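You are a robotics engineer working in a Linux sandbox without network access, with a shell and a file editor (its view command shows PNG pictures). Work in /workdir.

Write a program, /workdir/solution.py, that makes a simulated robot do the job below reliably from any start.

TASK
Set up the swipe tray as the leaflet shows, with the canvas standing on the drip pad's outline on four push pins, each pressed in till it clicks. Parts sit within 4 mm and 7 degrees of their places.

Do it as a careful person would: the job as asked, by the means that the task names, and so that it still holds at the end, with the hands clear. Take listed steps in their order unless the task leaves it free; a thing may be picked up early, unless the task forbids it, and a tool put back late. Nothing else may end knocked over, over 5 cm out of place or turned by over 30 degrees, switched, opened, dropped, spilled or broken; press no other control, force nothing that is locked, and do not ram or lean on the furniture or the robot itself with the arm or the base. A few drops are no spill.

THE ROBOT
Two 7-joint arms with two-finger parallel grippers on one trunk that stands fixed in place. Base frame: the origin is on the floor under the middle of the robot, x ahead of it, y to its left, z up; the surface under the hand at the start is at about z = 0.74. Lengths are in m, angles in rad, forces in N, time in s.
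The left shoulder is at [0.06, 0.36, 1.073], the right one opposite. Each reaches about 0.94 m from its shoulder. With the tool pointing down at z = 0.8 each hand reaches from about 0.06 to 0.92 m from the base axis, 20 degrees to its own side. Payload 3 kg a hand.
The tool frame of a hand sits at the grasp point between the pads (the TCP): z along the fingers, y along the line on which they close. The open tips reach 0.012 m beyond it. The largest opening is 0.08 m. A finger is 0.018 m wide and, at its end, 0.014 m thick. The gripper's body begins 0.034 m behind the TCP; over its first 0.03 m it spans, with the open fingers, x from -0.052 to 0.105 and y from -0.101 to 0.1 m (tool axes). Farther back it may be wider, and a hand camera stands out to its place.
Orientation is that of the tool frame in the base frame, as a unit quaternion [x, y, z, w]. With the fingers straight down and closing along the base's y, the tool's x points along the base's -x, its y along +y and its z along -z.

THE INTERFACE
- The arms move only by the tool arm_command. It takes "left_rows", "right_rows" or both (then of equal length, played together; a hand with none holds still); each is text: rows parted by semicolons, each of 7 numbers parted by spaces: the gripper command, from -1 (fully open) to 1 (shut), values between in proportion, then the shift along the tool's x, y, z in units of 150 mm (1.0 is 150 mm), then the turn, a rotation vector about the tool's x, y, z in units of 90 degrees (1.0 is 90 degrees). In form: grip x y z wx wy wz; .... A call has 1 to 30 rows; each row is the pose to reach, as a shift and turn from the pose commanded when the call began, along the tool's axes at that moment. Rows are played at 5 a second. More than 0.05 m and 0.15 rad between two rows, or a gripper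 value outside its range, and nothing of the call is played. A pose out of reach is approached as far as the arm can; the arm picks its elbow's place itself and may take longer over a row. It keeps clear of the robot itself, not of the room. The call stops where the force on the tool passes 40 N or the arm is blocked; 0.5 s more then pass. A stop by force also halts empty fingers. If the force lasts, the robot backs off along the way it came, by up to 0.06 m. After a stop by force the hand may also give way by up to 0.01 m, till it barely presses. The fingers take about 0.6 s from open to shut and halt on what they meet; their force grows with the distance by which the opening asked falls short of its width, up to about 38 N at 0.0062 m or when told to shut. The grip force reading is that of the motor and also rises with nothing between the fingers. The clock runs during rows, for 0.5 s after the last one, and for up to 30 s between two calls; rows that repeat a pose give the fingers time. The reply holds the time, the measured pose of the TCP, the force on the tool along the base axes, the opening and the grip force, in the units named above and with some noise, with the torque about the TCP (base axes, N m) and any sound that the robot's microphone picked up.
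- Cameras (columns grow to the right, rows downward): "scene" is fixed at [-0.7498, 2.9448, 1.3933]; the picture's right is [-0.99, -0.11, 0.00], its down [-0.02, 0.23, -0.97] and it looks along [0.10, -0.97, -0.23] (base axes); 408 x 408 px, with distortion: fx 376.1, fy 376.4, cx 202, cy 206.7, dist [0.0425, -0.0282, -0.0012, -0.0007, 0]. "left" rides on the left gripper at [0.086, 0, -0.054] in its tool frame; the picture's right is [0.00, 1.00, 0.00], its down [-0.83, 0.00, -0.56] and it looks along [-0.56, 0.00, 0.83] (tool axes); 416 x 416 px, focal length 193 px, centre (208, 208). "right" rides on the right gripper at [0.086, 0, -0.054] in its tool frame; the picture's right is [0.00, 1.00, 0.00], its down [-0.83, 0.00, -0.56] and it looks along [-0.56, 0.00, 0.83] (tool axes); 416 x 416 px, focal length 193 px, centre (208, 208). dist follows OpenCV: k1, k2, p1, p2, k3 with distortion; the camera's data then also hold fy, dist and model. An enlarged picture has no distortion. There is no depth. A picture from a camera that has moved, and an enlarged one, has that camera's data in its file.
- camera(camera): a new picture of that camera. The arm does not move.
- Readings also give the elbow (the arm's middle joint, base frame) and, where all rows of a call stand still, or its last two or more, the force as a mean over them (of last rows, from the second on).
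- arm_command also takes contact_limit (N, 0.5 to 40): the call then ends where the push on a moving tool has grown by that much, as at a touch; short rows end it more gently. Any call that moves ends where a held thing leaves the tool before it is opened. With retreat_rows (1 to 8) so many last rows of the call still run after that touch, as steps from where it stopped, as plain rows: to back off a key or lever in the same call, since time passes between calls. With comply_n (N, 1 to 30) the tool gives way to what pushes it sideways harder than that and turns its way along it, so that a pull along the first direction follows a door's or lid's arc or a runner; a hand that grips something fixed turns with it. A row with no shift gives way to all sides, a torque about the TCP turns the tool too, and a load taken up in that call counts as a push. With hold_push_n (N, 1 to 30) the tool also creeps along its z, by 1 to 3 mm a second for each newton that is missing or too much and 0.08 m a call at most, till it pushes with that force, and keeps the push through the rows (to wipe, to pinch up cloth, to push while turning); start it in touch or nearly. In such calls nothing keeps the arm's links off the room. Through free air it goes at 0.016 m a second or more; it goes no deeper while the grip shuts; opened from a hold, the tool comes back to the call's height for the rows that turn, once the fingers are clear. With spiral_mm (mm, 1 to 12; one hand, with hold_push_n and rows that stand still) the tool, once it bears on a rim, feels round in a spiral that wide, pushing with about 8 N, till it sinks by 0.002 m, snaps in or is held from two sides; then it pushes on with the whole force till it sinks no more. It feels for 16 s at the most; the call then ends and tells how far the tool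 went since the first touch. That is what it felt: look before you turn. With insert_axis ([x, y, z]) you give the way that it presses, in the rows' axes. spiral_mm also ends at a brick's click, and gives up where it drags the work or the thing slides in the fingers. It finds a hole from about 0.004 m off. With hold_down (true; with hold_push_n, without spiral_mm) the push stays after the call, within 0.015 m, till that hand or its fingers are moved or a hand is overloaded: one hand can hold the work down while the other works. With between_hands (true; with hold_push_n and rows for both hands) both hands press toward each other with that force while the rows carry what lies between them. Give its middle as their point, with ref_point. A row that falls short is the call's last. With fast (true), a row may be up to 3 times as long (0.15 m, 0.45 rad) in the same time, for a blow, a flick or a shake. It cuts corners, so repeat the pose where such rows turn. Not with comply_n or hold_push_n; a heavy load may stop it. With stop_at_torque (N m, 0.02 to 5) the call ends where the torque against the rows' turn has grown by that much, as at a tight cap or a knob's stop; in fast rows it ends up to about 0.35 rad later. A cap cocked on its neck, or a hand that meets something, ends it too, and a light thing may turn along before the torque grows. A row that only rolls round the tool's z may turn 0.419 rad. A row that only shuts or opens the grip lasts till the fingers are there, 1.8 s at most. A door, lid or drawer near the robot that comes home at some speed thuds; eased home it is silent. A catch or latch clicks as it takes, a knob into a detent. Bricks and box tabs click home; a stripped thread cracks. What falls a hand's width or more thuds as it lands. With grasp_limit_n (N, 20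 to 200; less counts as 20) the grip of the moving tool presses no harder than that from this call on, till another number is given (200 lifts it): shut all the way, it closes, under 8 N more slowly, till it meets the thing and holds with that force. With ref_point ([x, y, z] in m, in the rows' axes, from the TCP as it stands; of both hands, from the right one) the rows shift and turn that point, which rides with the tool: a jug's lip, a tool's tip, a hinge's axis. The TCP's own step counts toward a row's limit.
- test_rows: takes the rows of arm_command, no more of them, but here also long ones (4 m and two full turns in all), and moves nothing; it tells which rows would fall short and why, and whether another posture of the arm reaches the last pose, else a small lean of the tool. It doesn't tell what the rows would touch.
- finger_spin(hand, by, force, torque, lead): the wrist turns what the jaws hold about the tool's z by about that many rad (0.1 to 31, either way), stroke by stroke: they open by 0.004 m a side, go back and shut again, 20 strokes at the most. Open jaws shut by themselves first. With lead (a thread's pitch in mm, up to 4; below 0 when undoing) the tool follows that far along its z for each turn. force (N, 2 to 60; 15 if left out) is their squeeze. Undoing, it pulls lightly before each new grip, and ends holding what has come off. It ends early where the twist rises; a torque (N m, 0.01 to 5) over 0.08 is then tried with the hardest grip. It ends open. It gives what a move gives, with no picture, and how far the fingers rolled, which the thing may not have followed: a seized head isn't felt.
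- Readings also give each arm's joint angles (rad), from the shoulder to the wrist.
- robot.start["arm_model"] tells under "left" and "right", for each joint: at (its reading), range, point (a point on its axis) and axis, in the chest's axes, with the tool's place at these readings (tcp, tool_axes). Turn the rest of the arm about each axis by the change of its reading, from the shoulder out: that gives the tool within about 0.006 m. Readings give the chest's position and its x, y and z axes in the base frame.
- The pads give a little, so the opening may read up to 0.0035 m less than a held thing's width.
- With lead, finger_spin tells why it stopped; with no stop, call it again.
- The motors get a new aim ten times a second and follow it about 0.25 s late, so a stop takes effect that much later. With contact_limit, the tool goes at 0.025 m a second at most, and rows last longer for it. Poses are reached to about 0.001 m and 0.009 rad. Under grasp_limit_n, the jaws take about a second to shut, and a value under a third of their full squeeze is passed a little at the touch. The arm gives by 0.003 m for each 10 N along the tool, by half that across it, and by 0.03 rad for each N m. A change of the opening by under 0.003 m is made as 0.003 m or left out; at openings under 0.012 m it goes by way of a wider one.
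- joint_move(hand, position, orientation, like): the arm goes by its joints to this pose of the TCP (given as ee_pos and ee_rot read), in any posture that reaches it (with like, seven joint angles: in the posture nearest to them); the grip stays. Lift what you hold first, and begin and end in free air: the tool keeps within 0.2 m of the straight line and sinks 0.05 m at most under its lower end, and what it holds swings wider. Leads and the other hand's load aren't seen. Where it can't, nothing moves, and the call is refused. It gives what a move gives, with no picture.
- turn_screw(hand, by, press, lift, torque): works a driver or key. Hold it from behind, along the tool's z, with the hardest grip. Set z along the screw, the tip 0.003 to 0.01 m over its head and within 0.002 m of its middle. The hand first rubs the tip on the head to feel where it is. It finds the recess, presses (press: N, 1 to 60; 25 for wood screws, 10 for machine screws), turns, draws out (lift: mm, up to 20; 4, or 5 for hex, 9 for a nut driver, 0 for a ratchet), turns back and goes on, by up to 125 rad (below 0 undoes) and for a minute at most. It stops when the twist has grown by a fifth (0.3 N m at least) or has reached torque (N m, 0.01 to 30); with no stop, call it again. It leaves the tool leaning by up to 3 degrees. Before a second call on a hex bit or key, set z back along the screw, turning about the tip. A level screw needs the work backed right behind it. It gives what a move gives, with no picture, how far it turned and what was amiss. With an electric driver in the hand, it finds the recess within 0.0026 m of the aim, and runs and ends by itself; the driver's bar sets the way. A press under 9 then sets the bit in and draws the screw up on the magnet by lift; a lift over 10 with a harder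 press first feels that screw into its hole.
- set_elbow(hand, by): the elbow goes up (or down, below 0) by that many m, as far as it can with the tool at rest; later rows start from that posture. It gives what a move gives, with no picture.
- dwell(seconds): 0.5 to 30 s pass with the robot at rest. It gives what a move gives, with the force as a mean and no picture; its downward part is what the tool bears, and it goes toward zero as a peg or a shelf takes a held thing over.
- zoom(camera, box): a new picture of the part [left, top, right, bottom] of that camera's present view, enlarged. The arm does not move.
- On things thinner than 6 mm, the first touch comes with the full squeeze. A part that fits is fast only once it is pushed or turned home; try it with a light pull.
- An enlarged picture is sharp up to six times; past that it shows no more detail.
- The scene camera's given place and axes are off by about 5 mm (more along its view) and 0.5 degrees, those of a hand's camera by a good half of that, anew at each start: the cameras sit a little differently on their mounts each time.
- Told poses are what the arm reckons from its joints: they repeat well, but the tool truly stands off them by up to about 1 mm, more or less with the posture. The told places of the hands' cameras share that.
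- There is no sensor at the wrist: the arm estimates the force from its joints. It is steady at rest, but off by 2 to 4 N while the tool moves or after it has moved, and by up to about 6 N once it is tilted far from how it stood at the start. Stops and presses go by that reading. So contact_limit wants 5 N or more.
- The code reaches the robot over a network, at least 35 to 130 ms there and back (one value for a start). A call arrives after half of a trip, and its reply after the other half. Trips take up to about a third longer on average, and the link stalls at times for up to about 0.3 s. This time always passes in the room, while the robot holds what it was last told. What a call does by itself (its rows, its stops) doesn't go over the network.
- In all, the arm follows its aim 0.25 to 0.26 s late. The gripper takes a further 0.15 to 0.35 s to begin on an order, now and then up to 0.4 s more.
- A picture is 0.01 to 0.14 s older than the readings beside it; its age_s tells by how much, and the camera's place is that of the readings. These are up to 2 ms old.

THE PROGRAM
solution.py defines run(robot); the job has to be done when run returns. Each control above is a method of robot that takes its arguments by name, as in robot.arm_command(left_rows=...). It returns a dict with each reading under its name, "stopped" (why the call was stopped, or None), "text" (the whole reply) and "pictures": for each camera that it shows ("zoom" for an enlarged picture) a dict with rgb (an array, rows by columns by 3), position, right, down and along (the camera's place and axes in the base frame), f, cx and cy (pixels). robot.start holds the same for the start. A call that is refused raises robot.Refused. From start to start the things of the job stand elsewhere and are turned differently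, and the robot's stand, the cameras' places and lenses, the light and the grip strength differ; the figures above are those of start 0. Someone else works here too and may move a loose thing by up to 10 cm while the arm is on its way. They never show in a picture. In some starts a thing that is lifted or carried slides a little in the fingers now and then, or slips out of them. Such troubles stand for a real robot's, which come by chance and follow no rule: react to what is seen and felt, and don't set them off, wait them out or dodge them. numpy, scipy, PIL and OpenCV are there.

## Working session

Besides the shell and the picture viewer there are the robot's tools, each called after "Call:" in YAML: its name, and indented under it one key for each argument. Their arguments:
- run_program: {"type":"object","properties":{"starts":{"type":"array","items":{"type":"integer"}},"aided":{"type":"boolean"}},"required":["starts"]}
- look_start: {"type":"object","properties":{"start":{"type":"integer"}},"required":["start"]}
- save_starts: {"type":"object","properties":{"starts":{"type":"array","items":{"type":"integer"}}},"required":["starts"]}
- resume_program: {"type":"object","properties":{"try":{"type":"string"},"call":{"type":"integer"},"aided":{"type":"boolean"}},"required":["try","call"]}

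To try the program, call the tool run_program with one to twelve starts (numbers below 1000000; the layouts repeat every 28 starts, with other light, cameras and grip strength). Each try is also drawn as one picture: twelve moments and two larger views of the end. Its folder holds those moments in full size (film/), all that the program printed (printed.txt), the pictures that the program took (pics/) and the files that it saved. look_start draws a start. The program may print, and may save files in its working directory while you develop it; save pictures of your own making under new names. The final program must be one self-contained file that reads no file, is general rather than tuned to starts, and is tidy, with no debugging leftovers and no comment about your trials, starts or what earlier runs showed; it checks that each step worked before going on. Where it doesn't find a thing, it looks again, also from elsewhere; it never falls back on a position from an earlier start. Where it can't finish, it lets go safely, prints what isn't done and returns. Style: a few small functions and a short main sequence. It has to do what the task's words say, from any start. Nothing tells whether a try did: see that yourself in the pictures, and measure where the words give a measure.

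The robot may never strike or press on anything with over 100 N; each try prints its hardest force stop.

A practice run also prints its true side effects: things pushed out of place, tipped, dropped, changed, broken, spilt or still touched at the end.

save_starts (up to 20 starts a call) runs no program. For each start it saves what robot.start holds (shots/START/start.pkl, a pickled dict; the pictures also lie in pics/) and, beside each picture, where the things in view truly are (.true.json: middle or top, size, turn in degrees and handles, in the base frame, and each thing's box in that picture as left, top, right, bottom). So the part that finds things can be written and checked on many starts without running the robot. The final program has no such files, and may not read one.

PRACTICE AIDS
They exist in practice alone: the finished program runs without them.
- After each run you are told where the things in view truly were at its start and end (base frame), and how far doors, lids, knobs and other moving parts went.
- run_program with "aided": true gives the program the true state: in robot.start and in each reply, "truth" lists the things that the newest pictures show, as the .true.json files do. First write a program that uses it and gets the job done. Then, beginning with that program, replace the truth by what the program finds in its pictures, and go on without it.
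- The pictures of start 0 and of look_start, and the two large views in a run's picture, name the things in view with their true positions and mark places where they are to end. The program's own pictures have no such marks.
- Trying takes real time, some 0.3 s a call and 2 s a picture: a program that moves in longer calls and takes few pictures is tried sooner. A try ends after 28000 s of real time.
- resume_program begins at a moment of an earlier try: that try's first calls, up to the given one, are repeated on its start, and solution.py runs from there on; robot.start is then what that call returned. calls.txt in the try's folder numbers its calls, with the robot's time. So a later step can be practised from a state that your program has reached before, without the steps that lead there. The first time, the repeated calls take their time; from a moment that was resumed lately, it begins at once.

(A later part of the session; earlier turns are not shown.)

```bash
cd /workdir && cat dev/p4_arm.py dev/p4b_ground.py
```

```text
# ---------------------------------------------------------------- the arms

HIGH_POSTURE = np.array([0, 0, 0, 1.9, 0, 1.2, 0])


class Chain:
    """The kinematics of one arm, for many postures at once."""

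    def __init__(self, model, chest):
        self.zero = np.array(model["at"])
        self.low, self.high = np.array(model["range"]).T
        self.low[3] = 0.55
        self.points = np.array(model["point"]) + chest
        self.axes = unit(model["axis"])
        axes = Rotation.from_matrix(np.array(model["tool_axes"]).T).as_matrix()
        self.tool = pose(np.array(model["tcp"]) + chest, axes)

    def forward(self, postures):
        """The tool's poses, and a point on each joint's axis with that axis."""
        frame = np.tile(np.eye(4), (len(postures), 1, 1))
        points, axes = [], []
        for point, axis, by in zip(self.points, self.axes, (postures - self.zero).T):
            points.append(frame[:, :3, :3] @ point + frame[:, :3, 3])
            axes.append(frame[:, :3, :3] @ axis)
            cross = np.cross(np.eye(3), axis)
            joint = np.tile(np.eye(4), (len(postures), 1, 1))
            joint[:, :3, :3] += np.sin(by)[:, None, None] * cross + (1 - np.cos(by))[:, None, None] * (cross @ cross)
            joint[:, :3, 3] = point - joint[:, :3, :3] @ point
            frame = frame @ joint
        return frame @ self.tool, np.stack(points, 1), np.stack(axes, 1)

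    def solve(self, goals, seeds, steps=40):
        """Postures for the goal poses, found from the seeds, and whether each reaches its goal."""
        postures = np.array(seeds, float)
        middle, half = (self.low + self.high) / 2, (self.high - self.low) / 2
        for left in range(steps, -1, -1):
            tools, points, axes = self.forward(postures)
            spin = Rotation.from_matrix(goals[..., :3, :3] @ tools[:, :3, :3].transpose(0, 2, 1)).as_rotvec()
            error = np.concatenate([goals[..., :3, 3] - tools[:, :3, 3], 0.3 * spin], 1)
            if not left:
                return postures, np.linalg.norm(error, axis=1) < 0.001
            jacobian = np.concatenate([np.cross(axes, tools[:, None, :3, 3] - points), 0.3 * axes], 2)
            ease = -0.25 * ((postures - middle) / half) ** 7 * (left > 3)
            error -= np.einsum("nji,nj->ni", jacobian, ease)
            weights = np.linalg.solve(jacobian.transpose(0, 2, 1) @ jacobian + 2e-4 * np.eye(6), error[..., None])
            change = (jacobian @ weights)[..., 0] + ease
            change /= np.maximum(1, np.abs(change).max(1, keepdims=True) / 0.35)
            postures = np.clip(postures + change, self.low + 0.08, self.high - 0.08)


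class Arm:
    """One arm with its gripper and camera, moved in base coordinates."""

    def __init__(self, robot, side):
        self.robot, self.side, self.sign = robot, side, 1 if side == "left" else -1
        self.chain = Chain(robot.start["arm_model"][side], np.array(robot.start["chest position"]))
        self.mount, self.balance = np.eye(4), 1
        self.opening = 0.08
        self.held = self.hold = None
        self.clicked = False
        self.read(robot.start)
        self.camera = inverse(self.tool) @ View(robot.start["pictures"][side], self.mount).told

    def read(self, reply):
        self.clicked |= "snap" in reply["text"] or "click" in reply["text"]
        axes = Rotation.from_quat(reply[self.side + "_ee_rot"]).as_matrix()
        self.tool = pose(reply[self.side + "_ee_pos"], axes)
        self.width = reply[self.side + "_grip_width"]
        self.force = np.array(reply[self.side + "_wrist_force"])
        self.posture = np.array(reply[self.side + "_joint angles"])
        if self.held:
            self.held.frame = self.tool @ self.hold
        return reply["stopped"]

    def rows(self, poses, openings=None):
        openings = [self.opening] * len(poses) if openings is None else openings
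        scale = np.repeat([0.15, np.pi / 2], 3)
        rows = [[1 - opening / 0.04, *(untwist(inverse(self.tool) @ frame) / scale)]
                for frame, opening in zip(poses, openings)]
        return "; ".join(" ".join(f"{value:.5f}" for value in row) for row in rows)

    def play(self, poses, openings=None, **options):
        """Run through the poses; tells why the arm was stopped, if it was."""
        openings = [self.opening] * len(poses) if openings is None else openings
        for first in range(0, len(poses), 30):
            part = slice(first, first + 30)
            rows = self.rows(poses[part], openings[part])
            self.opening = openings[part][-1]
            stopped = self.read(self.robot.arm_command(**{self.side + "_rows": rows}, **options))
            if stopped:
                return stopped
        return None

    def move(self, goal, step=0.04, **options):
        return self.play(between(self.tool, goal, step), **options)

    def grip(self, opening, **options):
        self.play([self.tool], [opening], **options)
        return self.width

    def take(self, thing, frame):
        """Note that a thing rides in the fingers, now at that frame."""
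        self.held, self.hold, thing.frame = thing, inverse(self.tool) @ frame, frame

    def swing(self, goal, posture):
        quaternion = Rotation.from_matrix(goal[:3, :3]).as_quat()
        return self.read(self.robot.joint_move(hand=self.side, position=goal[:3, 3].tolist(),
                                               orientation=quaternion.tolist(), like=posture.tolist()))

    def view(self, picture):
        view = View(picture, self.mount, self.balance)
        view.hide_hand(self.tool, self.width)
        return view

    def look(self):
        return self.view(self.robot.camera(camera=self.side)["pictures"][self.side])

    def zoom(self, point, radius):
        """An enlarged picture of a ball round a point."""
        local = apply(inverse(self.tool @ self.camera @ self.mount), point)
        depth = max(local[2], 0.02)
        half = int(np.clip(193 * radius * np.linalg.norm(local) / depth ** 2, 35, 208))
        u, v = np.clip(208 + 193 * local[:2] / depth, half, 416 - half).astype(int).tolist()
        reply = self.robot.zoom(camera=self.side, box=[u - half, v - half, u + half, v + half])
        return self.view(reply["pictures"]["zoom"])

    def aimed(self, point, distance, yaw, lean):
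        """The tool's pose that sees a point clear of the fingers, the line of sight leaning by lean."""
        axes = turn(Z, yaw) @ turn(Y, 17 - lean) @ DOWN
        sight = turn(Z, yaw) @ turn(Y, -lean) @ -Z
        return pose(point - distance * sight - axes @ self.camera[:3, 3], axes)

    def postures(self, goals, ground):
        """The easiest posture for each goal and its cost, which is endless where there is none."""
        seeds = np.array([self.posture] + [[0, 0, 0, 2, 0, 1, roll] for roll in (-2.6, -0.8, 1)])
        found, reached = self.chain.solve(np.repeat(goals, len(seeds), 0), np.tile(seeds, (len(goals), 1)))
        strain = (2 * found - self.chain.low - self.chain.high) / (self.chain.high - self.chain.low)
        costs = 2 * (strain ** 12).sum(1) + 0.3 * (found[:, [2, 4]] ** 2).sum(1) ** 0.5
        costs += 0.1 * np.linalg.norm(found - self.posture, axis=1)
        costs = np.where(reached & ground.clears(self.links(found), 8, 0.008), costs, np.inf).reshape(len(goals), -1)
        return found.reshape(len(goals), -1, 7)[np.arange(len(goals)), costs.argmin(1)], costs.min(1)

    def links(self, postures):
        """Points round the forearm and the wrist."""
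        joints = self.chain.forward(postures)[1]
        centres = np.linspace(joints[:, 3], joints[:, 4], 6, axis=1)
        ball = 0.07 * unit(grid(*[(-1, 0, 1)] * 3))
        return (centres[:, :, None] + ball).reshape(len(postures), -1, 3)

    def bulk(self):
        """Points all over the hand and what it holds."""
        load = apply(self.hold, self.held.model.hull) if self.held else np.zeros((0, 3))
        return np.concatenate([*hand_points(round(self.width, 2)), load])

    def go(self, goals, ground, efforts=0):
        """Travel to the handiest of the goals."""
        goals = np.array(goals)
        postures, costs = self.postures(goals, ground)
        costs = np.where(ground.clears(carried(goals, self.bulk()), 2, 0), costs + efforts, np.inf)
        if not np.isfinite(costs.min()):
            raise Trouble(f"the {self.side} arm does not reach that far")
        self.travel(goals[costs.argmin()], postures[costs.argmin()], ground)

    def crossing(self, ends, postures, ground):
        """The two ends of a way, raised until the arm can swing between them over all things; None if it cannot."""
        ends, postures = np.array(ends), np.array(postures)
        for level in ends[:, 2, 3].min() + mm(0, 40, 80, 130, 190, 260, 340):
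            raised = np.array([shifted(end, max(level - end[2, 3], 0) * Z) for end in ends])
            found, reached = self.chain.solve(raised, postures)
            reached &= raised[:, 2, 3] > ends[:, 2, 3]
            ends[reached], postures[reached] = raised[reached], found[reached]
            way = np.linspace(*postures, 40)
            swept = np.concatenate([carried(self.chain.forward(way)[0], self.bulk()), self.links(way)], 1)
            if ground.clears(swept, 16, 0.016).all():
                return ends, postures[1]
        return None

    def travel(self, goal, posture, ground):
        """Go to the goal over the top of all things: up, across by the joints, and down."""
        for halts in ([], [HIGH_POSTURE]):
            postures = np.array([self.posture, *halts, posture])
            ends = [self.tool, *self.chain.forward(postures)[0][1:-1], goal]
            legs = [self.crossing(ends[k:k + 2], postures[k:k + 2], ground) for k in range(len(ends) - 1)]
            if all(legs):
                break
        else:
            raise Trouble(f"the {self.side} arm finds no free way")
        for (start, end), posture in legs:
            self.reach(start, metres=0.02)
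            try:
                self.swing(end, posture)
            except self.robot.Refused:
                self.reach(end, metres=0.02)
        self.reach(goal)

    def reach(self, goal, metres=0.003, **options):
        """Move straight to the goal, which has to be reached."""
        for _ in range(2):
            if apart(self.tool, goal, 0.002, 0.9) and self.move(goal, **options):
                break
        if apart(self.tool, goal, metres, 750 * metres):
            raise Trouble(f"the {self.side} hand was held up")


# ---------------------------------------------------------------- room to move

@functools.cache
def hand_points(opening):
    fingers, body = hand_blocks(opening)
    return skin_of(fingers, 0.004), skin_of(body, 0.01)


def carried(frames, points):
    return points @ frames[:, :3, :3].transpose(0, 2, 1) + frames[:, None, :3, 3]


def opening_for(width, margin):
    return np.minimum(width + (1.5 * margin + 4) / 1000, 0.08)


class Ground:
    """A map of the height of all things, in cells of 1 mm, widened by several margins (mm)."""
    CORNER, SIZE = np.array([0.0, -1.0]), np.array([1300, 2000])

    def __init__(self, things, table):
        self.table, heights = table, np.full(self.SIZE, table, np.float32)
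        for thing in things:
            points = apply(thing.frame, thing.model.skin).astype(np.float32)
            np.maximum.at(heights, self.cells(points), points[:, 2])
        self.layers = {}
        for margin in range(1, 17):
            shape = cv2.MORPH_RECT if margin % 2 else cv2.MORPH_CROSS
            heights = cv2.dilate(heights, cv2.getStructuringElement(shape, (3, 3)))
            if margin in (2, 4, 8, 16):
                self.layers[margin] = heights

    def cells(self, points):
        cells = np.clip(((points[..., :2] - self.CORNER) * 1000).astype(int), 0, self.SIZE - 1)
        return cells[..., 0], cells[..., 1]

    def height(self, points, margin=2):
        return self.layers[margin][self.cells(points)]

    def clears(self, points, margin, above):
        return (points[..., 2] > self.height(points, margin) + above).all(-1)

    def room(self, tools, widths):
        """For each pose of a hand round a thing that wide: the margin left to its fingers, 0 if none."""
        fingers, body = hand_points(0)
        sides = np.sign(fingers[:, 1:2]) / 2
        room = np.zeros(len(tools), int)
        for trying in np.array_split(np.arange(len(tools)), len(tools) // 500 + 1):
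            for margin in (2, 4, 8):
                spread = opening_for(widths[trying], margin)[:, None] * tools[trying, :3, 1]
                trying = trying[self.clears(carried(tools[trying], fingers) + sides * spread[:, None], margin, 0.0015)]
                trying = trying[self.clears(carried(tools[trying], body), 2 * margin, margin / 500)]
                room[trying] = margin
        return room
```

```bash
cd /workdir && cat dev/p5_things.py
```

```text
# ---------------------------------------------------------------- the things of the job
# The board's frame has its origin in the middle of the pad's outline, with the wells toward +x.

TABLE, BOARD_TOP, TRAY_FLOOR = -12.8, -3.8, -0.8
PAINTS = {"white": (200, 200, 200), "copper": (168, 95, 51), "teal": (20, 90, 114),
          "navy": (48, 55, 80), "umber": (60, 42, 29), "yellow": (195, 172, 18)}
WELLS = {colour: (143.5, 150 - 60 * k) for k, colour in enumerate(PAINTS)}
SLOT, TUBE = (0, 158), (0, -158)
CARD_HOLDER, STYLUS_HOLDER = (190, -265), (188, -361)
SOCKETS = [(168, y) for y in (234, 281, 328, 375)]
HOLES = [(x, y) for x in (-86.5, 86.5) for y in (-61, 61)]

OUTLINE = (rectangle((-81.1, 81.1), (-107.1, 107.1), 0), line_of(dark), 0.0022)
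PAD = Model([Block((-90, 90), (-130, 130), (-1, 0))], marks=[OUTLINE])
BOARD = Model(
    [Block((-107, 223), (-410, 410), (TABLE, BOARD_TOP)), Block((-97, 183), (-190, 190), (BOARD_TOP, TRAY_FLOOR)),
     Block((-92, 92), (-130, 130), (TRAY_FLOOR, 0)),
     *[Block((x - 2, x + 2), (-190, 190), (0, 12)) for x in (-95, 181)],
     *[Block((-97, 183), (y - 2, y + 2), (0, 12)) for y in (-188, 188)],
     Block((-40, 40), (152.5, 163.5), (0, 22)), Lathe((0, 10), (45, 10), at=TUBE),
     Block((181, 197), (-292, -238), (BOARD_TOP, 12)), Lathe((BOARD_TOP, 10), (41, 10), at=STYLUS_HOLDER),
     *[Lathe((0, 21.5), (14, 21.5), (14, 24.3), (0, 24.3), at=well) for well in WELLS.values()],
     *[Lathe((BOARD_TOP, 12.7), (9, 12.7), at=socket) for socket in SOCKETS]],
    marks=[OUTLINE, (rectangle((-92.5, 92.5), (-130, 130), 0), edge_of(bluish), 0),
           (rectangle((-107, 223), (-410, 410), BOARD_TOP, 0.016), edge_of(wooden), 0),
           (joined(*[ring(0.0229, 0.014, 16, mm(*well)) for well in WELLS.values()]), line_of(bright), 0.002)])
HOLE = Model([Block((-5, 5), (-5, 5), (-1, 0))], marks=[(ring(0.005, 0, 32), line_of(dark), 0.001)])
LEAFLET = Model([Ridge((-152, 42), (-212, 212), (0, 266))], marks=[
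    (polygon(mm((-147, -210, 0), (-147, 210, 0), (0, 210, 265), (0, -210, 265)), 0.016), edge_of(bright), 0)])
LIMITS = Model([Block((-400, 400), (y - 2, y + 2), (699, 700)) for y in (-780, 900)])


class Part(Model):
    """A model of something to be handled.

    It rests on a level floor at its tilts, the handiest first, or stands at its perches on the board.
    Its loose grasps only serve to get it out of a tight place."""

    def __init__(self, *looks, tint, tilts, grasps, loose=(), perches=(), seats=(), round=True, squeeze=200):
        super().__init__(*looks)
        self.tint, self.tilts, self.round, self.squeeze = tint, tilts, round, squeeze
        self.perches, self.seats = perches, seats
        self.hover = max(0.05, self.radius) * Z
        self.attitudes = np.concatenate([self.resting(tilt, 20 if self.radius < 0.04 else 10) for tilt in tilts])
        self.spins = np.array(turned(np.eye(4), range(0, 360, 15) if round else [0]))
        self.grasps, self.widths, self.efforts = map(np.array, zip(*[self.centred(*grasp) for grasp in [*grasps, *loose]]))
        self.firm = np.arange(len(self.grasps)) < len(grasps)

    def resting(self, tilt, step):
        """The part's frames at rest on the origin with that tilt, in every direction."""
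        axes = turn(Y, tilt)
        frame = pose(-np.min(self.skin @ axes[2]) * Z, axes)
        return np.array(turned(frame, [0] if self.round and tilt % 180 == 0 else range(0, 360, step)))

    def centred(self, tool, effort):
        """A grasp set midway on what lies between its pads, with the width of that."""
        x, y, z = apply(inverse(tool), self.skin).T
        y = y[(np.abs(x) < 0.009) & (np.abs(y) < 0.04) & (z > -0.008) & (z < 0.011)]
        return tool @ pose((y.min() + y.max()) / 2 * Y), np.ptp(y), effort


class Thing:
    """Something on the table, by its model and its frame."""

    def __init__(self, name, model, frame):
        self.name, self.model, self.frame = name, model, frame

    @property
    def place(self):
        return self.frame[:3, 3]

    @property
    def tilt(self):
        return angle(self.frame[:3, 2], Z)


def grasps_at(points, pitches, backs, rolls=(0,), yaw=0, effort=0):
    """Tool poses on points of a part with their effort: pitched, rolled, and drawn back by some mm."""
    return [(pose(mm(*point), turn(Z, yaw) @ turn(Y, pitch) @ DOWN @ turn(Z, roll)) @ pose(mm(0, 0, -back)),
             effort + (back / 12) ** 2 + (back / 11) ** 6)
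            for point, pitch, back, roll in itertools.product(points, pitches, backs, rolls)]


def along_z(*heights):
    return [(0, 0, height) for height in heights]


SIDEWAYS = (-120, -105, -90, -75, -60, 60, 75, 90, 105, 120)
PIN_HEAD = ((-11.5, 12.35), (-9.65, 12.35), (-6, 6), (3.5, 6), (7.4, 11.05), (10.35, 11.05), (11.5, 0.2))
PIN = Part([Lathe(*PIN_HEAD), Lathe((-21.5, 0.1), (-18, 1.1), (-11, 1.1))], edge_of(green), tint=green,
           tilts=(41, 94, 180), perches=[pose(mm(*socket, 20.5)) for socket in SOCKETS],
           grasps=grasps_at(along_z(8.9), (0, -5, 5, *range(10, 131, 10), *range(-130, 0, 10)), (0, 6.5))
           + grasps_at(along_z(-10.5), range(90, 271, 10), (4, 7.5), effort=0.5),
           loose=grasps_at(along_z(0, -8, 8), SIDEWAYS, (7, 10.3, 14.2), range(-75, 91, 15)))
CARD = Part([Block((-3.5, 3.5), (-34.3, 34.3), (22.5, 37.6)), Block((-0.8, 0.8), (-35, 35), (-37.3, 23))],
            edge_of(red), tint=red, tilts=(88,), perches=[pose(mm(*CARD_HOLDER, 34))], round=False,
            seats=turned(pose(mm(*SLOT, TRAY_FLOOR + 37.6)), (-90, 90)),
            grasps=grasps_at([(0, y, 30) for y in (0, -20, 20)], (0, *range(-45, 46, 10)), (0,), (0, 180), yaw=90)
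            + grasps_at(along_z(30), (*range(30, 91, 10), *range(-90, -29, 10)), (10, 11), (0, 180), effort=5))
STYLUS = Part([Lathe((-65, 1), (-50, 4.35), (47.7, 4.35), (54.2, 1.4), (57, 1.4), (58, 3), (61, 4), (64, 2.6), (65, 0.2))],
              edge_of(purple), tint=purple, tilts=(90,), perches=[pose(mm(*STYLUS_HOLDER, 61.2))],
              seats=[pose(mm(*TUBE, TRAY_FLOOR + 65))],
              grasps=grasps_at(along_z(35, 15), (0, *range(-85, 90, 10)), (0, 9.5)))


def pot_model(paint, well):
    tint = painted(np.float32(paint))

    def cue(inner, middle, outer):
        return np.maximum(0.6 * (tint(inner) - tint(outer)), any_edge(inner, middle, outer))

    return Part([Lathe((-22.5, 17.7), (18, 23.2), (18.1, 25), (22.4, 25), (22.5, 22.2))], cue,
                [(ring(0.022, 0.0215, 48), cue, 0)], tint=tint, tilts=(0, 80, 180), squeeze=20,
                seats=[pose(mm(*well, TRAY_FLOOR + 22.5))], grasps=grasps_at(along_z(20), range(0, 360, 10), (0, 5)),
                loose=grasps_at(along_z(0), SIDEWAYS, (5,), (0, 90)))


POTS = {f"{colour} pot": pot_model(paint, WELLS[colour]) for colour, paint in PAINTS.items()}


@functools.cache
def canvas_model(pinned):
    """The canvas with pins in these holes. Its z axis points out of its back, its x axis along its length."""
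    pins = [Lathe(*np.add(PIN_HEAD, (20, 0)), at=hole) for hole in pinned]
    solids = [Block((-101.5, 101.5), (-76, 76), (-8.5, 8.5)), *pins]
    walls = [*[Block((-101.5, 101.5), ys, (-8.5, 8.5)) for ys in ((-76, -50), (50, 76))],
             *[Block(xs, (-76, 76), (-8.5, 8.5)) for xs in ((-101.5, -75.5), (75.5, 101.5))],
             Block((-101.5, 101.5), (-76, 76), (-8.5, -6.5)), *pins]
    marks = [(rectangle((-96.5, 96.5), (-71, 71), 8.5), edge_of(wooden), 0),
             (rectangle((-75.5, 75.5), (-50, 50), 8.5, 0.004), edge_of(bluish), 0),
             *[(ring(0.005, 0.0085, 12, mm(*hole)), line_of(dark), 0.001) for hole in HOLES if hole not in pinned]]
    grasps = grasps_at(grid((-88.5, 88.5), (0, -20, 20), (0,)), (0,), (8,), (0, 180), yaw=90, effort=0.3)
    grasps += grasps_at(grid((0, -40, 40), (-63, 63), (0,)), (0,), (8,), (0, 180))
    return Part(solids, any_edge, marks, walls, tint=lambda rgb: 1 - np.abs(wooden(rgb)), round=False, grasps=grasps,
                tilts=(0, 180) if len(pinned) == len(HOLES) else (0,))


def fingertips():
    """The edges of the two open finger pads that the hand's own camera sees."""
    edges = [((8.8, 41.5, 10.25), (8.8, 47.5, 10.25), Z), ((8.8, 49.4, -3), (8.8, 49.4, 8), Y),
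             ((-8.8, 41.5, -4.8), (-8.8, 46.5, -4.8), -Z), ((-8.8, 40.1, -3.5), (-8.8, 40.1, 0.5), -Y)]
    lines = [(np.linspace(mm(*start), mm(*end), 6) * mirror, np.tile(np.cross(out * mirror, X), (6, 1)))
             for start, end, out in edges for mirror in ([1, 1, 1], [1, -1, 1])]
    return Model([Block((-9, 9), (-50, 50), (-5, 10))], marks=[(joined(*lines), edge_of(dark), 0)])


FINGERTIPS = fingertips()


def solve_mount(pad, views, tool, fingers):
    """The true place of a camera on its mount, the pad's frame and the misfit, from views of the pad and the fingers."""
    mount = np.eye(4)
    for reach in mm(12, 8, 5, 3, 2, 1.5):
        found = []
        for view in views + [fingers]:
            view.frame = view.told @ mount
            if view is fingers:
                points, normals, offsets, weights = observe(FINGERTIPS, tool, view, min(reach, 0.008))
                moves, weights = np.zeros((len(points), 6)), 400 * weights
            else:
                points, normals, offsets, weights = observe(PAD, pad, view, reach)
                moves = levers(points, normals, pad)
            turns = levers(points, normals, view.frame) @ np.kron(np.eye(2), view.frame[:3, :3])
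            found.append((np.c_[-turns, moves], offsets, weights))
        rows, offsets, weights = joined(*found)
        change = robust_solve(rows, offsets, weights, max(reach, 0.003), np.r_[FREE, LEVEL])
        mount, pad = mount @ twist(change[:6]), nudged(pad, change[6:])
    return mount, pad, np.sqrt(np.average((offsets - rows @ change) ** 2, weights=weights + 1e-9))
```

```bash
cd /workdir && cat dev/p6_scene.py
```

```text
# ---------------------------------------------------------------- finding things

STANDPOINTS = ((0, 5), (-60, 25), (50, 25), (-20, 35), (-100, 20))


class Scene:
    """The two arms and what is known of the table: the board, the leaflets, loose parts and parts that are set."""

    def __init__(self, robot):
        self.arms = self.left, self.right = Arm(robot, "left"), Arm(robot, "right")
        self.board = Thing("board", BOARD, pose((0.48, 0, 0.753)))
        self.leaflets, self.loose, self.set = [], [], []
        self.pinned, self.unclicked = (), []
        self.empty, self.spurned, self.awkward = [], [], []
        self.zones = {"pin": 300, "canvas": 300}
        self.focus = None
        self.clutter = 0.27

    def missing(self):
        """The name, model and number of the parts that are still to be found."""
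        parts = [("pin", PIN, len(HOLES) - len(self.pinned)), ("canvas", canvas_model(self.pinned), 1),
                 *[(name, model, 1) for name, model in {**POTS, "card": CARD, "stylus": STYLUS}.items()]]
        return [(name, model, count - len(self.named(name))) for name, model, count in parts
                if count > len(self.named(name))]

    def lose(self, thing):
        """Forget where a part is, all but the zone in which to look for it first."""
        for things in (self.loose, self.set):
            if thing in things and not self.holder(thing):
                things.remove(thing)
                self.zones[thing.name] = np.clip(round(apply(inverse(self.board.frame), thing.place)[1] / 0.15), -2, 2) * 150

    def named(self, name):
        return [thing for thing in self.loose + self.set if thing.name == name]

    def find(self, name):
        if not self.named(name):
            raise Trouble(f"the {name} is not to be found")
        return self.named(name)[0]

    def finish(self, thing):
        if thing in self.loose:
            self.loose.remove(thing)
            self.set.append(thing)

    def at(self, x, y, z=0):
        return apply(self.board.frame, mm(x, y, z))

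    def move_board(self, frame):
        for thing in self.standing():
            if apply(thing.frame, thing.model.hull)[:, 2].min() > self.at(0, 0, TABLE + 5)[2]:
                thing.frame = frame @ inverse(self.board.frame) @ thing.frame
        self.board.frame = frame

    def holder(self, thing):
        return next((arm for arm in self.arms if arm.held is thing), None)

    def standing(self):
        return [thing for thing in self.loose + self.set if not self.holder(thing)]

    def floor(self, things=(), clutter=0):
        limits = Thing("limits", LIMITS, self.board.frame)
        return Ground([self.board, limits, *self.leaflets, *things], self.at(0, 0, TABLE)[2] + clutter)

    def ground(self):
        """The map of all things, raised to the clutter's height while they are not known."""
        return self.floor(self.standing(), self.clutter)

    def arms_for(self, thing):
        """Both arms, the nearer one first."""
        return self.arms if apply(inverse(self.board.frame), thing.place)[1] > -0.12 else self.arms[::-1]

    def other(self, arm):
        return self.right if arm is self.left else self.left

    def park(self, arm):
        """Put an arm out of the way, where its camera has the board in view."""
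        goals = [arm.aimed(self.at(30, 0, 60), 0.65, -arm.sign * yaw, 52) for yaw in (70, 60, 80)]
        if all(apart(arm.tool, goal, 0.06, 9) for goal in goals):
            arm.go(goals, self.ground(), np.arange(3))

    def use(self, arm):
        """Make way for an arm; gives the ground for it to move over."""
        self.park(self.other(arm))
        return self.ground()

    def watch(self, arm, point, radius):
        """A picture of a place near an arm, taken by the other one."""
        view = self.other(arm).zoom(point, radius)
        view.trust = 3
        view.hide_hand(arm.tool, arm.width)
        view.hide(apply(arm.tool, hand_blocks(0)[1][-1].surface(0.03)))
        view.hide(arm.links(arm.posture[None])[0])
        return view

    def mask(self, view):
        """Hide in a view all things whose place is known."""
        for thing in self.leaflets + self.loose + self.set:
            view.hide(apply(thing.frame, thing.model.hull))
        return view


def glance(scene, arm, point, radius, distance, standpoint):
    """A picture of a place from a standpoint (yaw, lean), or from the nearest that the arm can take."""
    arm = scene.other(arm) if arm.held and arm.held.name == "canvas" else arm
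    offers = grid((0, -20, 20, -45, 45), (0, 12)) + standpoint
    goals = [arm.aimed(point, distance, arm.sign * yaw, lean) for yaw, lean in offers]
    arm.go(goals, scene.use(arm), np.abs(offers - standpoint).sum(1) / 10)
    return arm.zoom(point, radius)


def seek_board(old, view):
    """The board's frame in a view, however far it has been moved, and its agreement."""
    starts = search(BOARD, turned(old, range(-15, 16, 3)), cube(8, 20, 0), [view], 0.006)[:4]
    fits = [slide(BOARD, start, view, (8, 5, 3)) for start in [old] + starts]
    note('board', *best_of(fits), fits[0][1], best_of(fits)[0][:3, 3] - old[:3, 3], views=[view], model=BOARD)
    return best_of(fits)


def spot_board(scene):
    """The board's rough frame, from far."""
    for standpoint in STANDPOINTS:
        view = scene.mask(glance(scene, scene.left, scene.at(50, 0), 0.35, 0.5, standpoint))
        frame, agreement = seek_board(scene.board.frame, view)
        if agreement > 0.45:
            return frame
    raise Trouble("the swipe board is not to be seen")


def follow_board(scene):
    """Measure the board's place anew if it has been moved; what lies on it has gone along."""
    frame = spot_board(scene)
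    if apart(frame, scene.board.frame, 0.007, 1):
        scene.move_board(frame)
        views = [scene.mask(glance(scene, arm, scene.at(50, 0), 0.2, 0.36, (-45, 25))) for arm in scene.arms]
        scene.move_board(fit(BOARD, frame, views, (5, 3, 2, 1.5), LEVEL)[0])
        note('board moved', scene.board.frame, views=views, model=BOARD)


def oversee(scene, arm):
    """The parked arm's view of what the other holds, set right by the board; none if that is not seen in its place."""
    board, wide = scene.board.frame, scene.mask(scene.watch(arm, scene.at(50, 0), 0.33))
    frame, agreement = seek_board(board, wide)
    if agreement < 0.4 or apart(frame, board, 0.008, 1.2):
        return []
    view = scene.watch(arm, arm.held.place, arm.held.model.radius + 0.012)
    view.frame = board @ inverse(fit(BOARD, frame, [wide], (3, 2.5, 2, 1.5))[0]) @ view.frame
    return [view]


def find_leaflets(scene):
    """Put the leaflets that stand behind the board on the map."""
    for standpoint in ((0, 35), (-20, 35), (15, 40)):
        view = glance(scene, scene.left, scene.at(380, 200, 80), 1, 0.56, standpoint)
        frames = [turned(pose(scene.at(x, y, TABLE)), range(-20, 21, 2)) for x, y in ((430, 0), (580, 480))]
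        fits = [best_of(slide(LEAFLET, start, view, (12, 8, 6))
                        for start in search(LEAFLET, options, cube(8, 18, 0), [view], 0.008)) for options in frames]
        for frame, agreement in fits: note('leaflet', frame, agreement, views=[view], model=LEAFLET)
        scene.leaflets = [Thing("leaflet", LEAFLET, frame) for frame, agreement in fits if agreement > 0.5]
        if fits[0][1] > 0.6:
            scene.clutter = min(scene.clutter, 0.13)
            return
    raise Trouble("the leaflet is not to be seen")


def calibrate(scene, arm):
    """Find how an arm's camera sits on its mount; gives the frame in which it then sees the pad."""
    for yaw in (0, 20, -20):
        views = [glance(scene, arm, scene.board.place, 0.15, distance, (yaw + by, lean))
                 for distance, by, lean in ((0.36, 0, 0), (0.3, -70, 38), (0.3, 50, 33))]
        arm.go([pose(scene.at(0, 0, 160), turn(Y, 40) @ DOWN)], scene.floor())
        fingers = arm.zoom(arm.tool[:3, 3], 0.06)
        fingers.free[:] = 1
        mount, pad, misfit = solve_mount(scene.board.frame, views, arm.tool, fingers)
        note('cal', untwist(mount), pad, misfit * 1000, views=views + [fingers], model=PAD)
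        if misfit < 0.0012:
            white = np.nanmedian([view.colours(apply(pad, cube(20, 3, 0))) for view in views], (0, 1))
            arm.mount, arm.balance = mount, arm.balance * white.mean() / white
            return pad
    raise Trouble(f"the {arm.side} camera could not be set by the pad")


def sightings(scene, model, views, centre):
    """The frames at which a model seems to rest in the views of a zone, with their scores."""
    slack = max(0.003, model.radius / 14)
    spots = centre + cube(1200 * slack, int(0.22 / slack), 0)
    spots[:, 2] = scene.floor().height(spots)
    middle = np.mean(model.attitudes[:, 2, 3]) * Z
    tints = np.sort(np.nan_to_num([model.tint(view.colours(spots + middle, 1.5)) for view in views]), 0)[-2:]
    x, y, z = apply(inverse(scene.board.frame), spots).T
    keep = (tints[0] > 0.2) & (z < 0.02)
    weights = np.sqrt(tints.mean(0)[keep]) * np.where((np.abs(y) < 0.19) & (x > 0.1) & (x < 0.18), 0.7, 1)[keep]
    spots = spots[keep]
    tiles = np.round((spots - centre)[:, :2] / (36 * slack)) @ [1, 100]
    found = []
    for tile, attitude in itertools.product(np.unique(tiles), model.attitudes):
        places = spots[tiles == tile]
        table = scores(model, shifted(attitude, places.mean(0)), places - places.mean(0), views, slack)
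        table *= weights[tiles == tile]
        found += [(shifted(attitude, places[k]), table[k]) for k in np.argsort(-table)[:30]]
    for perch in model.perches:
        frame = scene.board.frame @ perch
        found.append((frame, scores(model, frame, cube(1.5, 1), views, slack).max() + 0.05))
    return found


def near(frame, places):
    return sum(np.linalg.norm(frame[:3, 3] - place) < 0.02 for place in places)


def distinct(scene, model, found):
    """The best sighting of each place, the best first; places that have disappointed count less."""
    found = [(frame, score * 0.8 ** near(frame, scene.empty)) for frame, score in found]
    peaks = []
    for frame, score in sorted(found, key=lambda entry: -entry[1]):
        if score > 0.2 and all(np.linalg.norm(frame[:3, 3] - other[:3, 3]) > 1.05 * model.radius for other, _ in peaks):
            peaks.append((frame, score))
    return peaks


def survey(scene):
    """Find the missing parts: each in its likeliest zone first, and the doubtful ones everywhere."""
    views, things = {}, []
    for name, model, count in scene.missing():
        likely, found = scene.zones.get(name, -300), []
        zones = sorted({likely, -300, 0, 300}, key=lambda zone: abs(zone - likely))
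        for attempt, (zone, first) in enumerate([(zone, 0) for zone in zones] + [(likely, 2)]):
            if (zone, first) not in views:
                arm = scene.right if zone < 0 else scene.left
                views[zone, first] = [scene.mask(glance(scene, arm, scene.at(75, zone), 0.3, 0.46, standpoint))
                                      for standpoint in STANDPOINTS[first:first + 3]]
                note('survey', zone, scene.board.frame, views=views[zone, first])
            found += sightings(scene, model, views[zone, first], scene.at(75, zone))
            peaks = distinct(scene, model, found)[:count]
            if len(peaks) == count and peaks[-1][1] > (0.3 if name == "canvas" else 0.4) - 0.04 * attempt:
                break
        note('found', name, *itertools.chain(*distinct(scene, model, found)[:count + 1]))
        things += [Thing(name, model, frame) for frame, _ in peaks]
    scene.loose += things
    scene.clutter = 0
```

```bash
cd /workdir && cat dev/p7_handle.py
```

```text
# ---------------------------------------------------------------- looking closely

def squared(frame, across):
    """A round part's frame, spun so that its y axis lies as near as it can to across."""
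    axis = frame[:3, 2]
    x = unit(np.cross(across if abs(axis @ across) < 0.9 else np.roll(across, 1), axis))
    return pose(frame[:3, 3], np.column_stack([x, np.cross(axis, x), axis]))


def close_views(scene, arms, point, radius, lean=28):
    """Two enlarged pictures of a place from different sides."""
    ground = scene.ground()
    options = grid(radius + np.array([0.14, 0.22]), range(-150, 181, 30), lean + np.array([-13, 0, 12]))
    for arm in arms:
        goals = np.array([arm.aimed(point, *option) for option in options])
        eyes = (goals @ arm.camera)[:, :3, 3]
        free = ground.clears(carried(goals, np.concatenate(hand_points(0.08))), 16, 0.02)
        hidden = ~ground.clears(np.linspace(point, eyes, 40, axis=1)[:, 8:], 2, 0)
        postures, costs = arm.postures(goals, ground)
        costs = np.where(free, costs + 8 * options[:, 0] + np.abs(options[:, 2] - lean) / 40 + 20 * hidden, np.inf)
        costs += np.random.default_rng(len(scene.empty)).random(len(costs)) * min(0.3 * len(scene.empty), 1.5)
        sights = unit(eyes - point)
        pairs = costs[:, None] + costs + 40 * np.maximum(sights @ sights.T - 0.75, 0)
        if np.isfinite(pairs.min()):
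            views = []
            for k in np.unravel_index(pairs.argmin(), pairs.shape):
                arm.travel(goals[k], postures[k], scene.use(arm))
                views.append(arm.zoom(point, radius))
            return views
    raise Trouble("there is no place to look from")


def measure(scene, thing, views):
    """Find a part near its supposed place in the views; tells whether it was seen."""
    model = thing.model
    if model.radius < 0.04:
        frames = [pose(thing.place, attitude[:3, :3]) for attitude in (thing.frame, np.eye(4), *model.attitudes)]
    else:
        frames = turned(thing.frame, grid((0, 180), range(-12, 13, 3)).sum(1))
    frame, agreement = locate(model, frames, cube(3, 5, 2), views)
    note('inspect', thing.name, frame, agreement, frame[:3, 3] - thing.place, views=views, model=model, truth=(thing.name, frame, thing.frame))
    if agreement > 0.45:
        level = unit(np.cross(Z, frame[:3, 2])) if angle(frame[:3, 2], Z) % 175 > 5 else Y
        thing.frame = squared(frame, level) if model.round else frame
    return agreement > 0.45


def inspect(scene, thing):
    """Measure a part, and its near neighbours, from close by."""
    radius, scene.focus = thing.model.radius, thing
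    views = close_views(scene, scene.arms_for(thing), thing.place, radius + 0.035)
    if not measure(scene, thing, views):
        scene.empty.append(thing.place)
        raise Trouble(f"the {thing.name} is not where it was")
    for other in scene.loose:
        if other is not thing and other.model is PIN and np.linalg.norm(other.place - thing.place) < radius + 0.035:
            measure(scene, other, views)
    return views


def confirm(model, frame, view, least=0.4):
    """Make sure by one picture that something has not been moved; gives the shift by which it shows off."""
    found, agreement = refit(model, frame, view, (3, 2, 1.5) + FINE)
    note('confirm', found, agreement, found[:3, 3] - frame[:3, 3], views=[view], model=model)
    if agreement < least or np.linalg.norm(found[:3, 3] - frame[:3, 3]) > 0.004:
        raise Trouble("something has been moved")
    return found[:3, 3] - frame[:3, 3]


def weigh_up(arm, views):
    """Measure how the part lies in the fingers, in these views and the hand's own; tells whether it has slid."""
    thing, model, old = arm.held, arm.held.model, arm.held.frame
    views = [arm.zoom(thing.place, model.radius + 0.012), *views]
    if arm.width < 0.002:
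        raise Trouble(f"the {thing.name} has slipped out")
    frame, agreement = fit(model, old, views, COARSE[1:] + FINE)
    first = agreement
    if agreement < 0.55 and (len(views) > 1 or model.radius < 0.04):
        pivot = arm.tool[:3, 3]
        swung = [pose(pivot, turn(axis, by)) @ pose(-pivot) @ old
                 for axis in arm.tool[:3, 1:3].T for by in (*range(-40, 41, 8), -4, 4)]
        frame, agreement = best_of([(frame, agreement + 0.1), locate(model, swung, cube(3, 3), views)])
    note('in hand', thing.name, inverse(arm.tool) @ frame, first, agreement, apply(inverse(arm.tool), frame[:3, 3]) - arm.hold[:3, 3], angle(old[:3, 2], frame[:3, 2]), arm.width, views=views, model=model, frame=frame, truth=(thing.name, frame, old))
    if agreement < 0.35:
        return False
    if model.round:
        old, frame = (squared(either, arm.tool[:3, 1]) for either in (old, frame))
    if len(views) == 1:
        sight = unit(frame[:3, 3] - views[0].eye)
        frame = shifted(frame, np.clip((old - frame)[:3, 3] @ sight, -0.004, 0.004) * sight)
    arm.take(thing, frame if apart(old, frame, 0.002, 0.12 / model.radius) else midway(old, frame))
    return apart(old, thing.frame, 0.005, 5)


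# ---------------------------------------------------------------- picking and placing

def set_down(scene, arm, goal):
    """Lower the held part to its goal; where it meets a rim, try a little to each side."""
    tool = goal @ inverse(arm.hold)
    for aside in mm((0, 0, 0), (2.5, 0, 0), (-2.5, 0, 0), (0, 2.5, 0), (0, -2.5, 0)):
        arm.move(shifted(tool, aside + (arm.tool[2, 3] - tool[2, 3]) * Z))
        arm.move(shifted(tool, aside), contact_limit=7)
        note('down', aside, arm.tool[:3, 3] - tool[:3, 3], arm.force / 1000)
        if arm.tool[2, 3] < tool[2, 3] + 0.0045:
            return
        arm.move(shifted(arm.tool, 0.006 * Z))
    raise Trouble(f"the {arm.held.name} has met something on its way down")


class Seat:
    """Where a part may be put: its frames on a base, how far the hand may lean there, and how it goes in."""

    def __init__(self, base, model, frames, lean=70, put=set_down):
        self.base, self.lean, self.put = base, lean, put
        self.frames = (np.reshape(frames, (-1, 1, 4, 4)) @ model.spins).reshape(-1, 4, 4)

    @property
    def goals(self):
        return self.base.frame @ self.frames

    def bears(self, thing, metres=0.0055, degrees=6):
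        """Whether the part sits here."""
        off = inverse(thing.frame) @ self.goals
        cosines = off[:, 2, 2] if thing.model.round else np.trace(off[:, :3, :3], axis1=1, axis2=2) / 2 - 0.5
        near = (np.linalg.norm(off[:, :2, 3], axis=1) < metres) & (np.abs(off[:, 2, 3]) < 0.003)
        return np.any(near & (cosines > np.cos(np.radians(degrees))))


def leaning(tools):
    """How far each tool pose leans from straight down (degrees), and what that costs."""
    leans, rolls = np.degrees(np.arccos(np.clip(-tools[..., 2, 2], -1, 1))), np.abs(tools[..., 2, 1])
    return leans, np.where(rolls < 0.3, (leans / 40) ** 2 + 3 * rolls, np.inf)


def appraise(arm, ground, tools, widths, lean=70, efforts=0):
    """For tool poses round a part: the cost (endless where it won't do), the posture and the fingers' margin."""
    leans, costs = leaning(tools)
    costs = np.where(leans < lean, costs + efforts, np.inf)
    room, postures = np.zeros(len(tools), int), np.zeros((len(tools), 7))
    possible = np.isfinite(costs)
    room[possible] = ground.room(tools[possible], np.broadcast_to(widths, len(tools))[possible])
    costs = np.where(room > 0, costs + 3 / np.maximum(room, 1), np.inf)
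    order = np.argsort(costs)[:np.isfinite(costs).sum()]
    total = np.full(len(tools), np.inf)
    for first in range(0, len(order), 100):
        batch = order[first:first + 100]
        if first and total.min() < costs[batch[0]] + 0.5:
            break
        postures[batch], strain = arm.postures(tools[batch], ground)
        total[batch] = costs[batch] + strain
    return total, postures, room


def plan(scene, ground, arm, thing, seat, allowed):
    """The cheapest allowed grasp that also lets the part be put on the seat: cost, pose, posture, width, margin."""
    model, goals = thing.model, seat.goals
    leans, ahead = leaning(goals[::len(goals) // 300 * 2 + 1, None] @ model.grasps[allowed])
    ahead = np.where(leans < seat.lean, ahead, np.inf).min(0)
    which = np.tile(np.flatnonzero(allowed), len(model.spins))
    ahead = np.tile(ahead, len(model.spins))
    tools = (thing.frame @ model.spins[:, None] @ model.grasps[allowed]).reshape(-1, 4, 4)
    efforts = model.efforts[which] + ahead
    for tool in scene.spurned:
        efforts = efforts + 3 * (np.abs(tools - tool) * [1, 1, 1, 40] < 0.25).all((1, 2))
    best = (np.inf,)
    for _ in range(12):
        costs, postures, room = appraise(arm, ground, tools, model.widths[which], efforts=efforts)
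        for k in np.argsort(costs)[:6]:
            if costs[k] + 0.5 >= best[0]:
                return best
            grasp, width = model.grasps[which[k]], model.widths[which[k]]
            cost = costs[k] - ahead[k] + appraise(arm, ground, goals @ grasp, width, seat.lean)[0].min()
            best = min(best, (cost, tools[k], postures[k], width, room[k]), key=lambda option: option[0])
            efforts[which == which[k]] = np.inf
    return best


def pick(scene, arm, thing, tool, posture, width, room):
    model = thing.model
    scene.spurned.append(tool)
    arm.travel(shifted(tool, model.hover), posture, scene.use(arm))
    arm.grip(opening_for(width, room))
    confirm(model, thing.frame, arm.zoom(thing.place, model.radius + 0.01))
    arm.reach(tool, contact_limit=10)
    arm.grip(0, grasp_limit_n=model.squeeze)
    note('gripped', arm.side, thing.name, arm.tool, inverse(arm.tool) @ thing.frame, width, arm.width, room)
    if not max(0.002, width - 0.014) < arm.width < width + 0.004:
        raise Trouble(f"the fingers missed the {thing.name}")
    arm.take(thing, thing.frame)
    arm.reach(shifted(tool, model.hover))
    scene.spurned.pop()


def deliver(scene, arm, seat):
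    """Carry the held part to a seat, put it in and let go."""
    thing, doubted = arm.held, False
    for _ in range(5):
        ground = scene.use(arm)
        tools = seat.goals @ inverse(arm.hold)
        costs, postures, room = appraise(arm, ground, tools, arm.width + 0.002, seat.lean)
        best = costs.argmin()
        if not np.isfinite(costs[best]):
            raise Trouble(f"the {thing.name} cannot be put down as it is held")
        arm.travel(shifted(tools[best], thing.model.hover), postures[best], ground)
        views = oversee(scene, arm)
        if not views and not doubted:
            follow_board(scene)
            doubted = True
        elif not weigh_up(arm, views):
            goal = squared(seat.goals[best], thing.frame[:3, 1]) if thing.model.round else seat.goals[best]
            arm.reach(shifted(goal @ inverse(arm.hold), thing.model.hover))
            note('over', goal, arm.tool, room[best])
            seat.put(scene, arm, goal)
            arm.held, scene.focus = None, thing
            arm.grip(opening_for(arm.width + 0.002, room[best]))
            return arm.reach(shifted(arm.tool, thing.model.hover))
    raise Trouble(f"the {thing.name} does not keep still")


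def rests(scene, thing, tilt, seat=None):
    """Free places for a part at a tilt; given a seat, those from which it can be lifted straight into that."""
    model = thing.model
    ground = scene.floor([other for other in scene.standing() if other is not thing])
    spots = [*[(x, y, BOARD_TOP) for x in (-55, 0, 55, 110) for y in (-355, -300, -245, 245, 300, 355)],
             *[(x, y, 0) for x in (-40, 40) for y in (-60, 0, 60)]]
    disc = np.concatenate([ring(part * (model.radius + 0.012), 0.002, 40)[0] for part in (0, 0.3, 0.6, 1)])
    spots = [spot for spot in spots if ground.clears(scene.at(*spot) + disc, 8, 0)]
    spots = sorted(spots, key=lambda spot: np.linalg.norm(scene.at(*spot) - thing.place))
    frames = np.array([shifted(frame, mm(*spot)) for spot in spots[:4 if tilt else None]
                       for frame in model.resting(tilt, 30)]).reshape(-1, 4, 4)
    if seat and len(frames):
        grasp, width = model.grasps[0], model.widths[0]
        arm = min(scene.arms_for(thing), key=lambda arm: appraise(arm, ground, seat.goals @ grasp, width)[0].min())
        costs = np.array([appraise(arm, ground, scene.board.frame @ frame @ model.spins @ grasp, width)[0].min()
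                          for frame in frames])
        frames = frames[costs < costs.min() + 0.7]
    return Seat(scene.board, model, frames)


def routes(scene, thing, seat=None):
    """The seat, then the rests by way of which a part can get there, each with the grasps that it allows."""
    model = thing.model
    if seat:
        yield seat, model.firm
    if thing.name != "canvas":
        if len(model.tilts) > 1:
            yield rests(scene, thing, model.tilts[0], seat), model.firm
        else:
            yield Seat(scene.board, model, model.perches), model.firm
        lying = min(model.tilts, key=lambda tilt: abs(tilt - 90))
        for tilt in (lying, lying + 20, lying - 20):
            yield rests(scene, thing, tilt), np.full(len(model.firm), True)
        if scene.holder(thing):
            yield rests(scene, thing, thing.tilt), None


def lay_off(scene, arm, seat=None):
    """Put the held part on the seat, or else on the best rest that its hold allows."""
    ground = scene.ground()
    for goal, _ in routes(scene, arm.held, seat):
        if np.isfinite(appraise(arm, ground, goal.goals @ inverse(arm.hold), arm.width + 0.002, goal.lean)[0]).any():
            return deliver(scene, arm, goal)
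    raise Trouble(f"the {arm.held.name} cannot be put down as it is held")


def advance(scene, thing, seat, toll):
    """Move a part once: to its seat, or else to a rest on the way. Each detour costs the toll."""
    if not scene.holder(thing):
        ground, best = scene.ground(), (np.inf,)
        for rank, (goal, allowed) in enumerate(routes(scene, thing, seat)):
            for extra, arm in enumerate(scene.arms_for(thing)):
                if len(goal.frames) and rank * toll + extra + 3 < best[0]:
                    cost, *grasp = plan(scene, ground, arm, thing, goal, allowed)
                    note('plan', thing.name, rank, arm.side, cost)
                    best = min(best, (cost + rank * toll + extra, arm, grasp, rank), key=lambda option: option[0])
            if best[0] < (rank + 1) * toll + 3:
                break
        if not np.isfinite(best[0]):
            scene.awkward.append(thing.place)
            raise Trouble(f"the {thing.name} cannot be gripped where it lies")
        pick(scene, best[1], thing, *best[2])
    lay_off(scene, scene.holder(thing), seat)


def install(scene, thing, seat, **tolerance):
    """Move a part until it is seen to sit on its seat."""
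    for moves in range(1, 7):
        if not scene.holder(thing):
            inspect(scene, thing)
            if seat.bears(thing, **tolerance):
                return
        advance(scene, thing, seat, 4 * moves)
        if thing not in scene.loose + scene.set:
            return
    raise Trouble(f"the {thing.name} does not come to sit")
```

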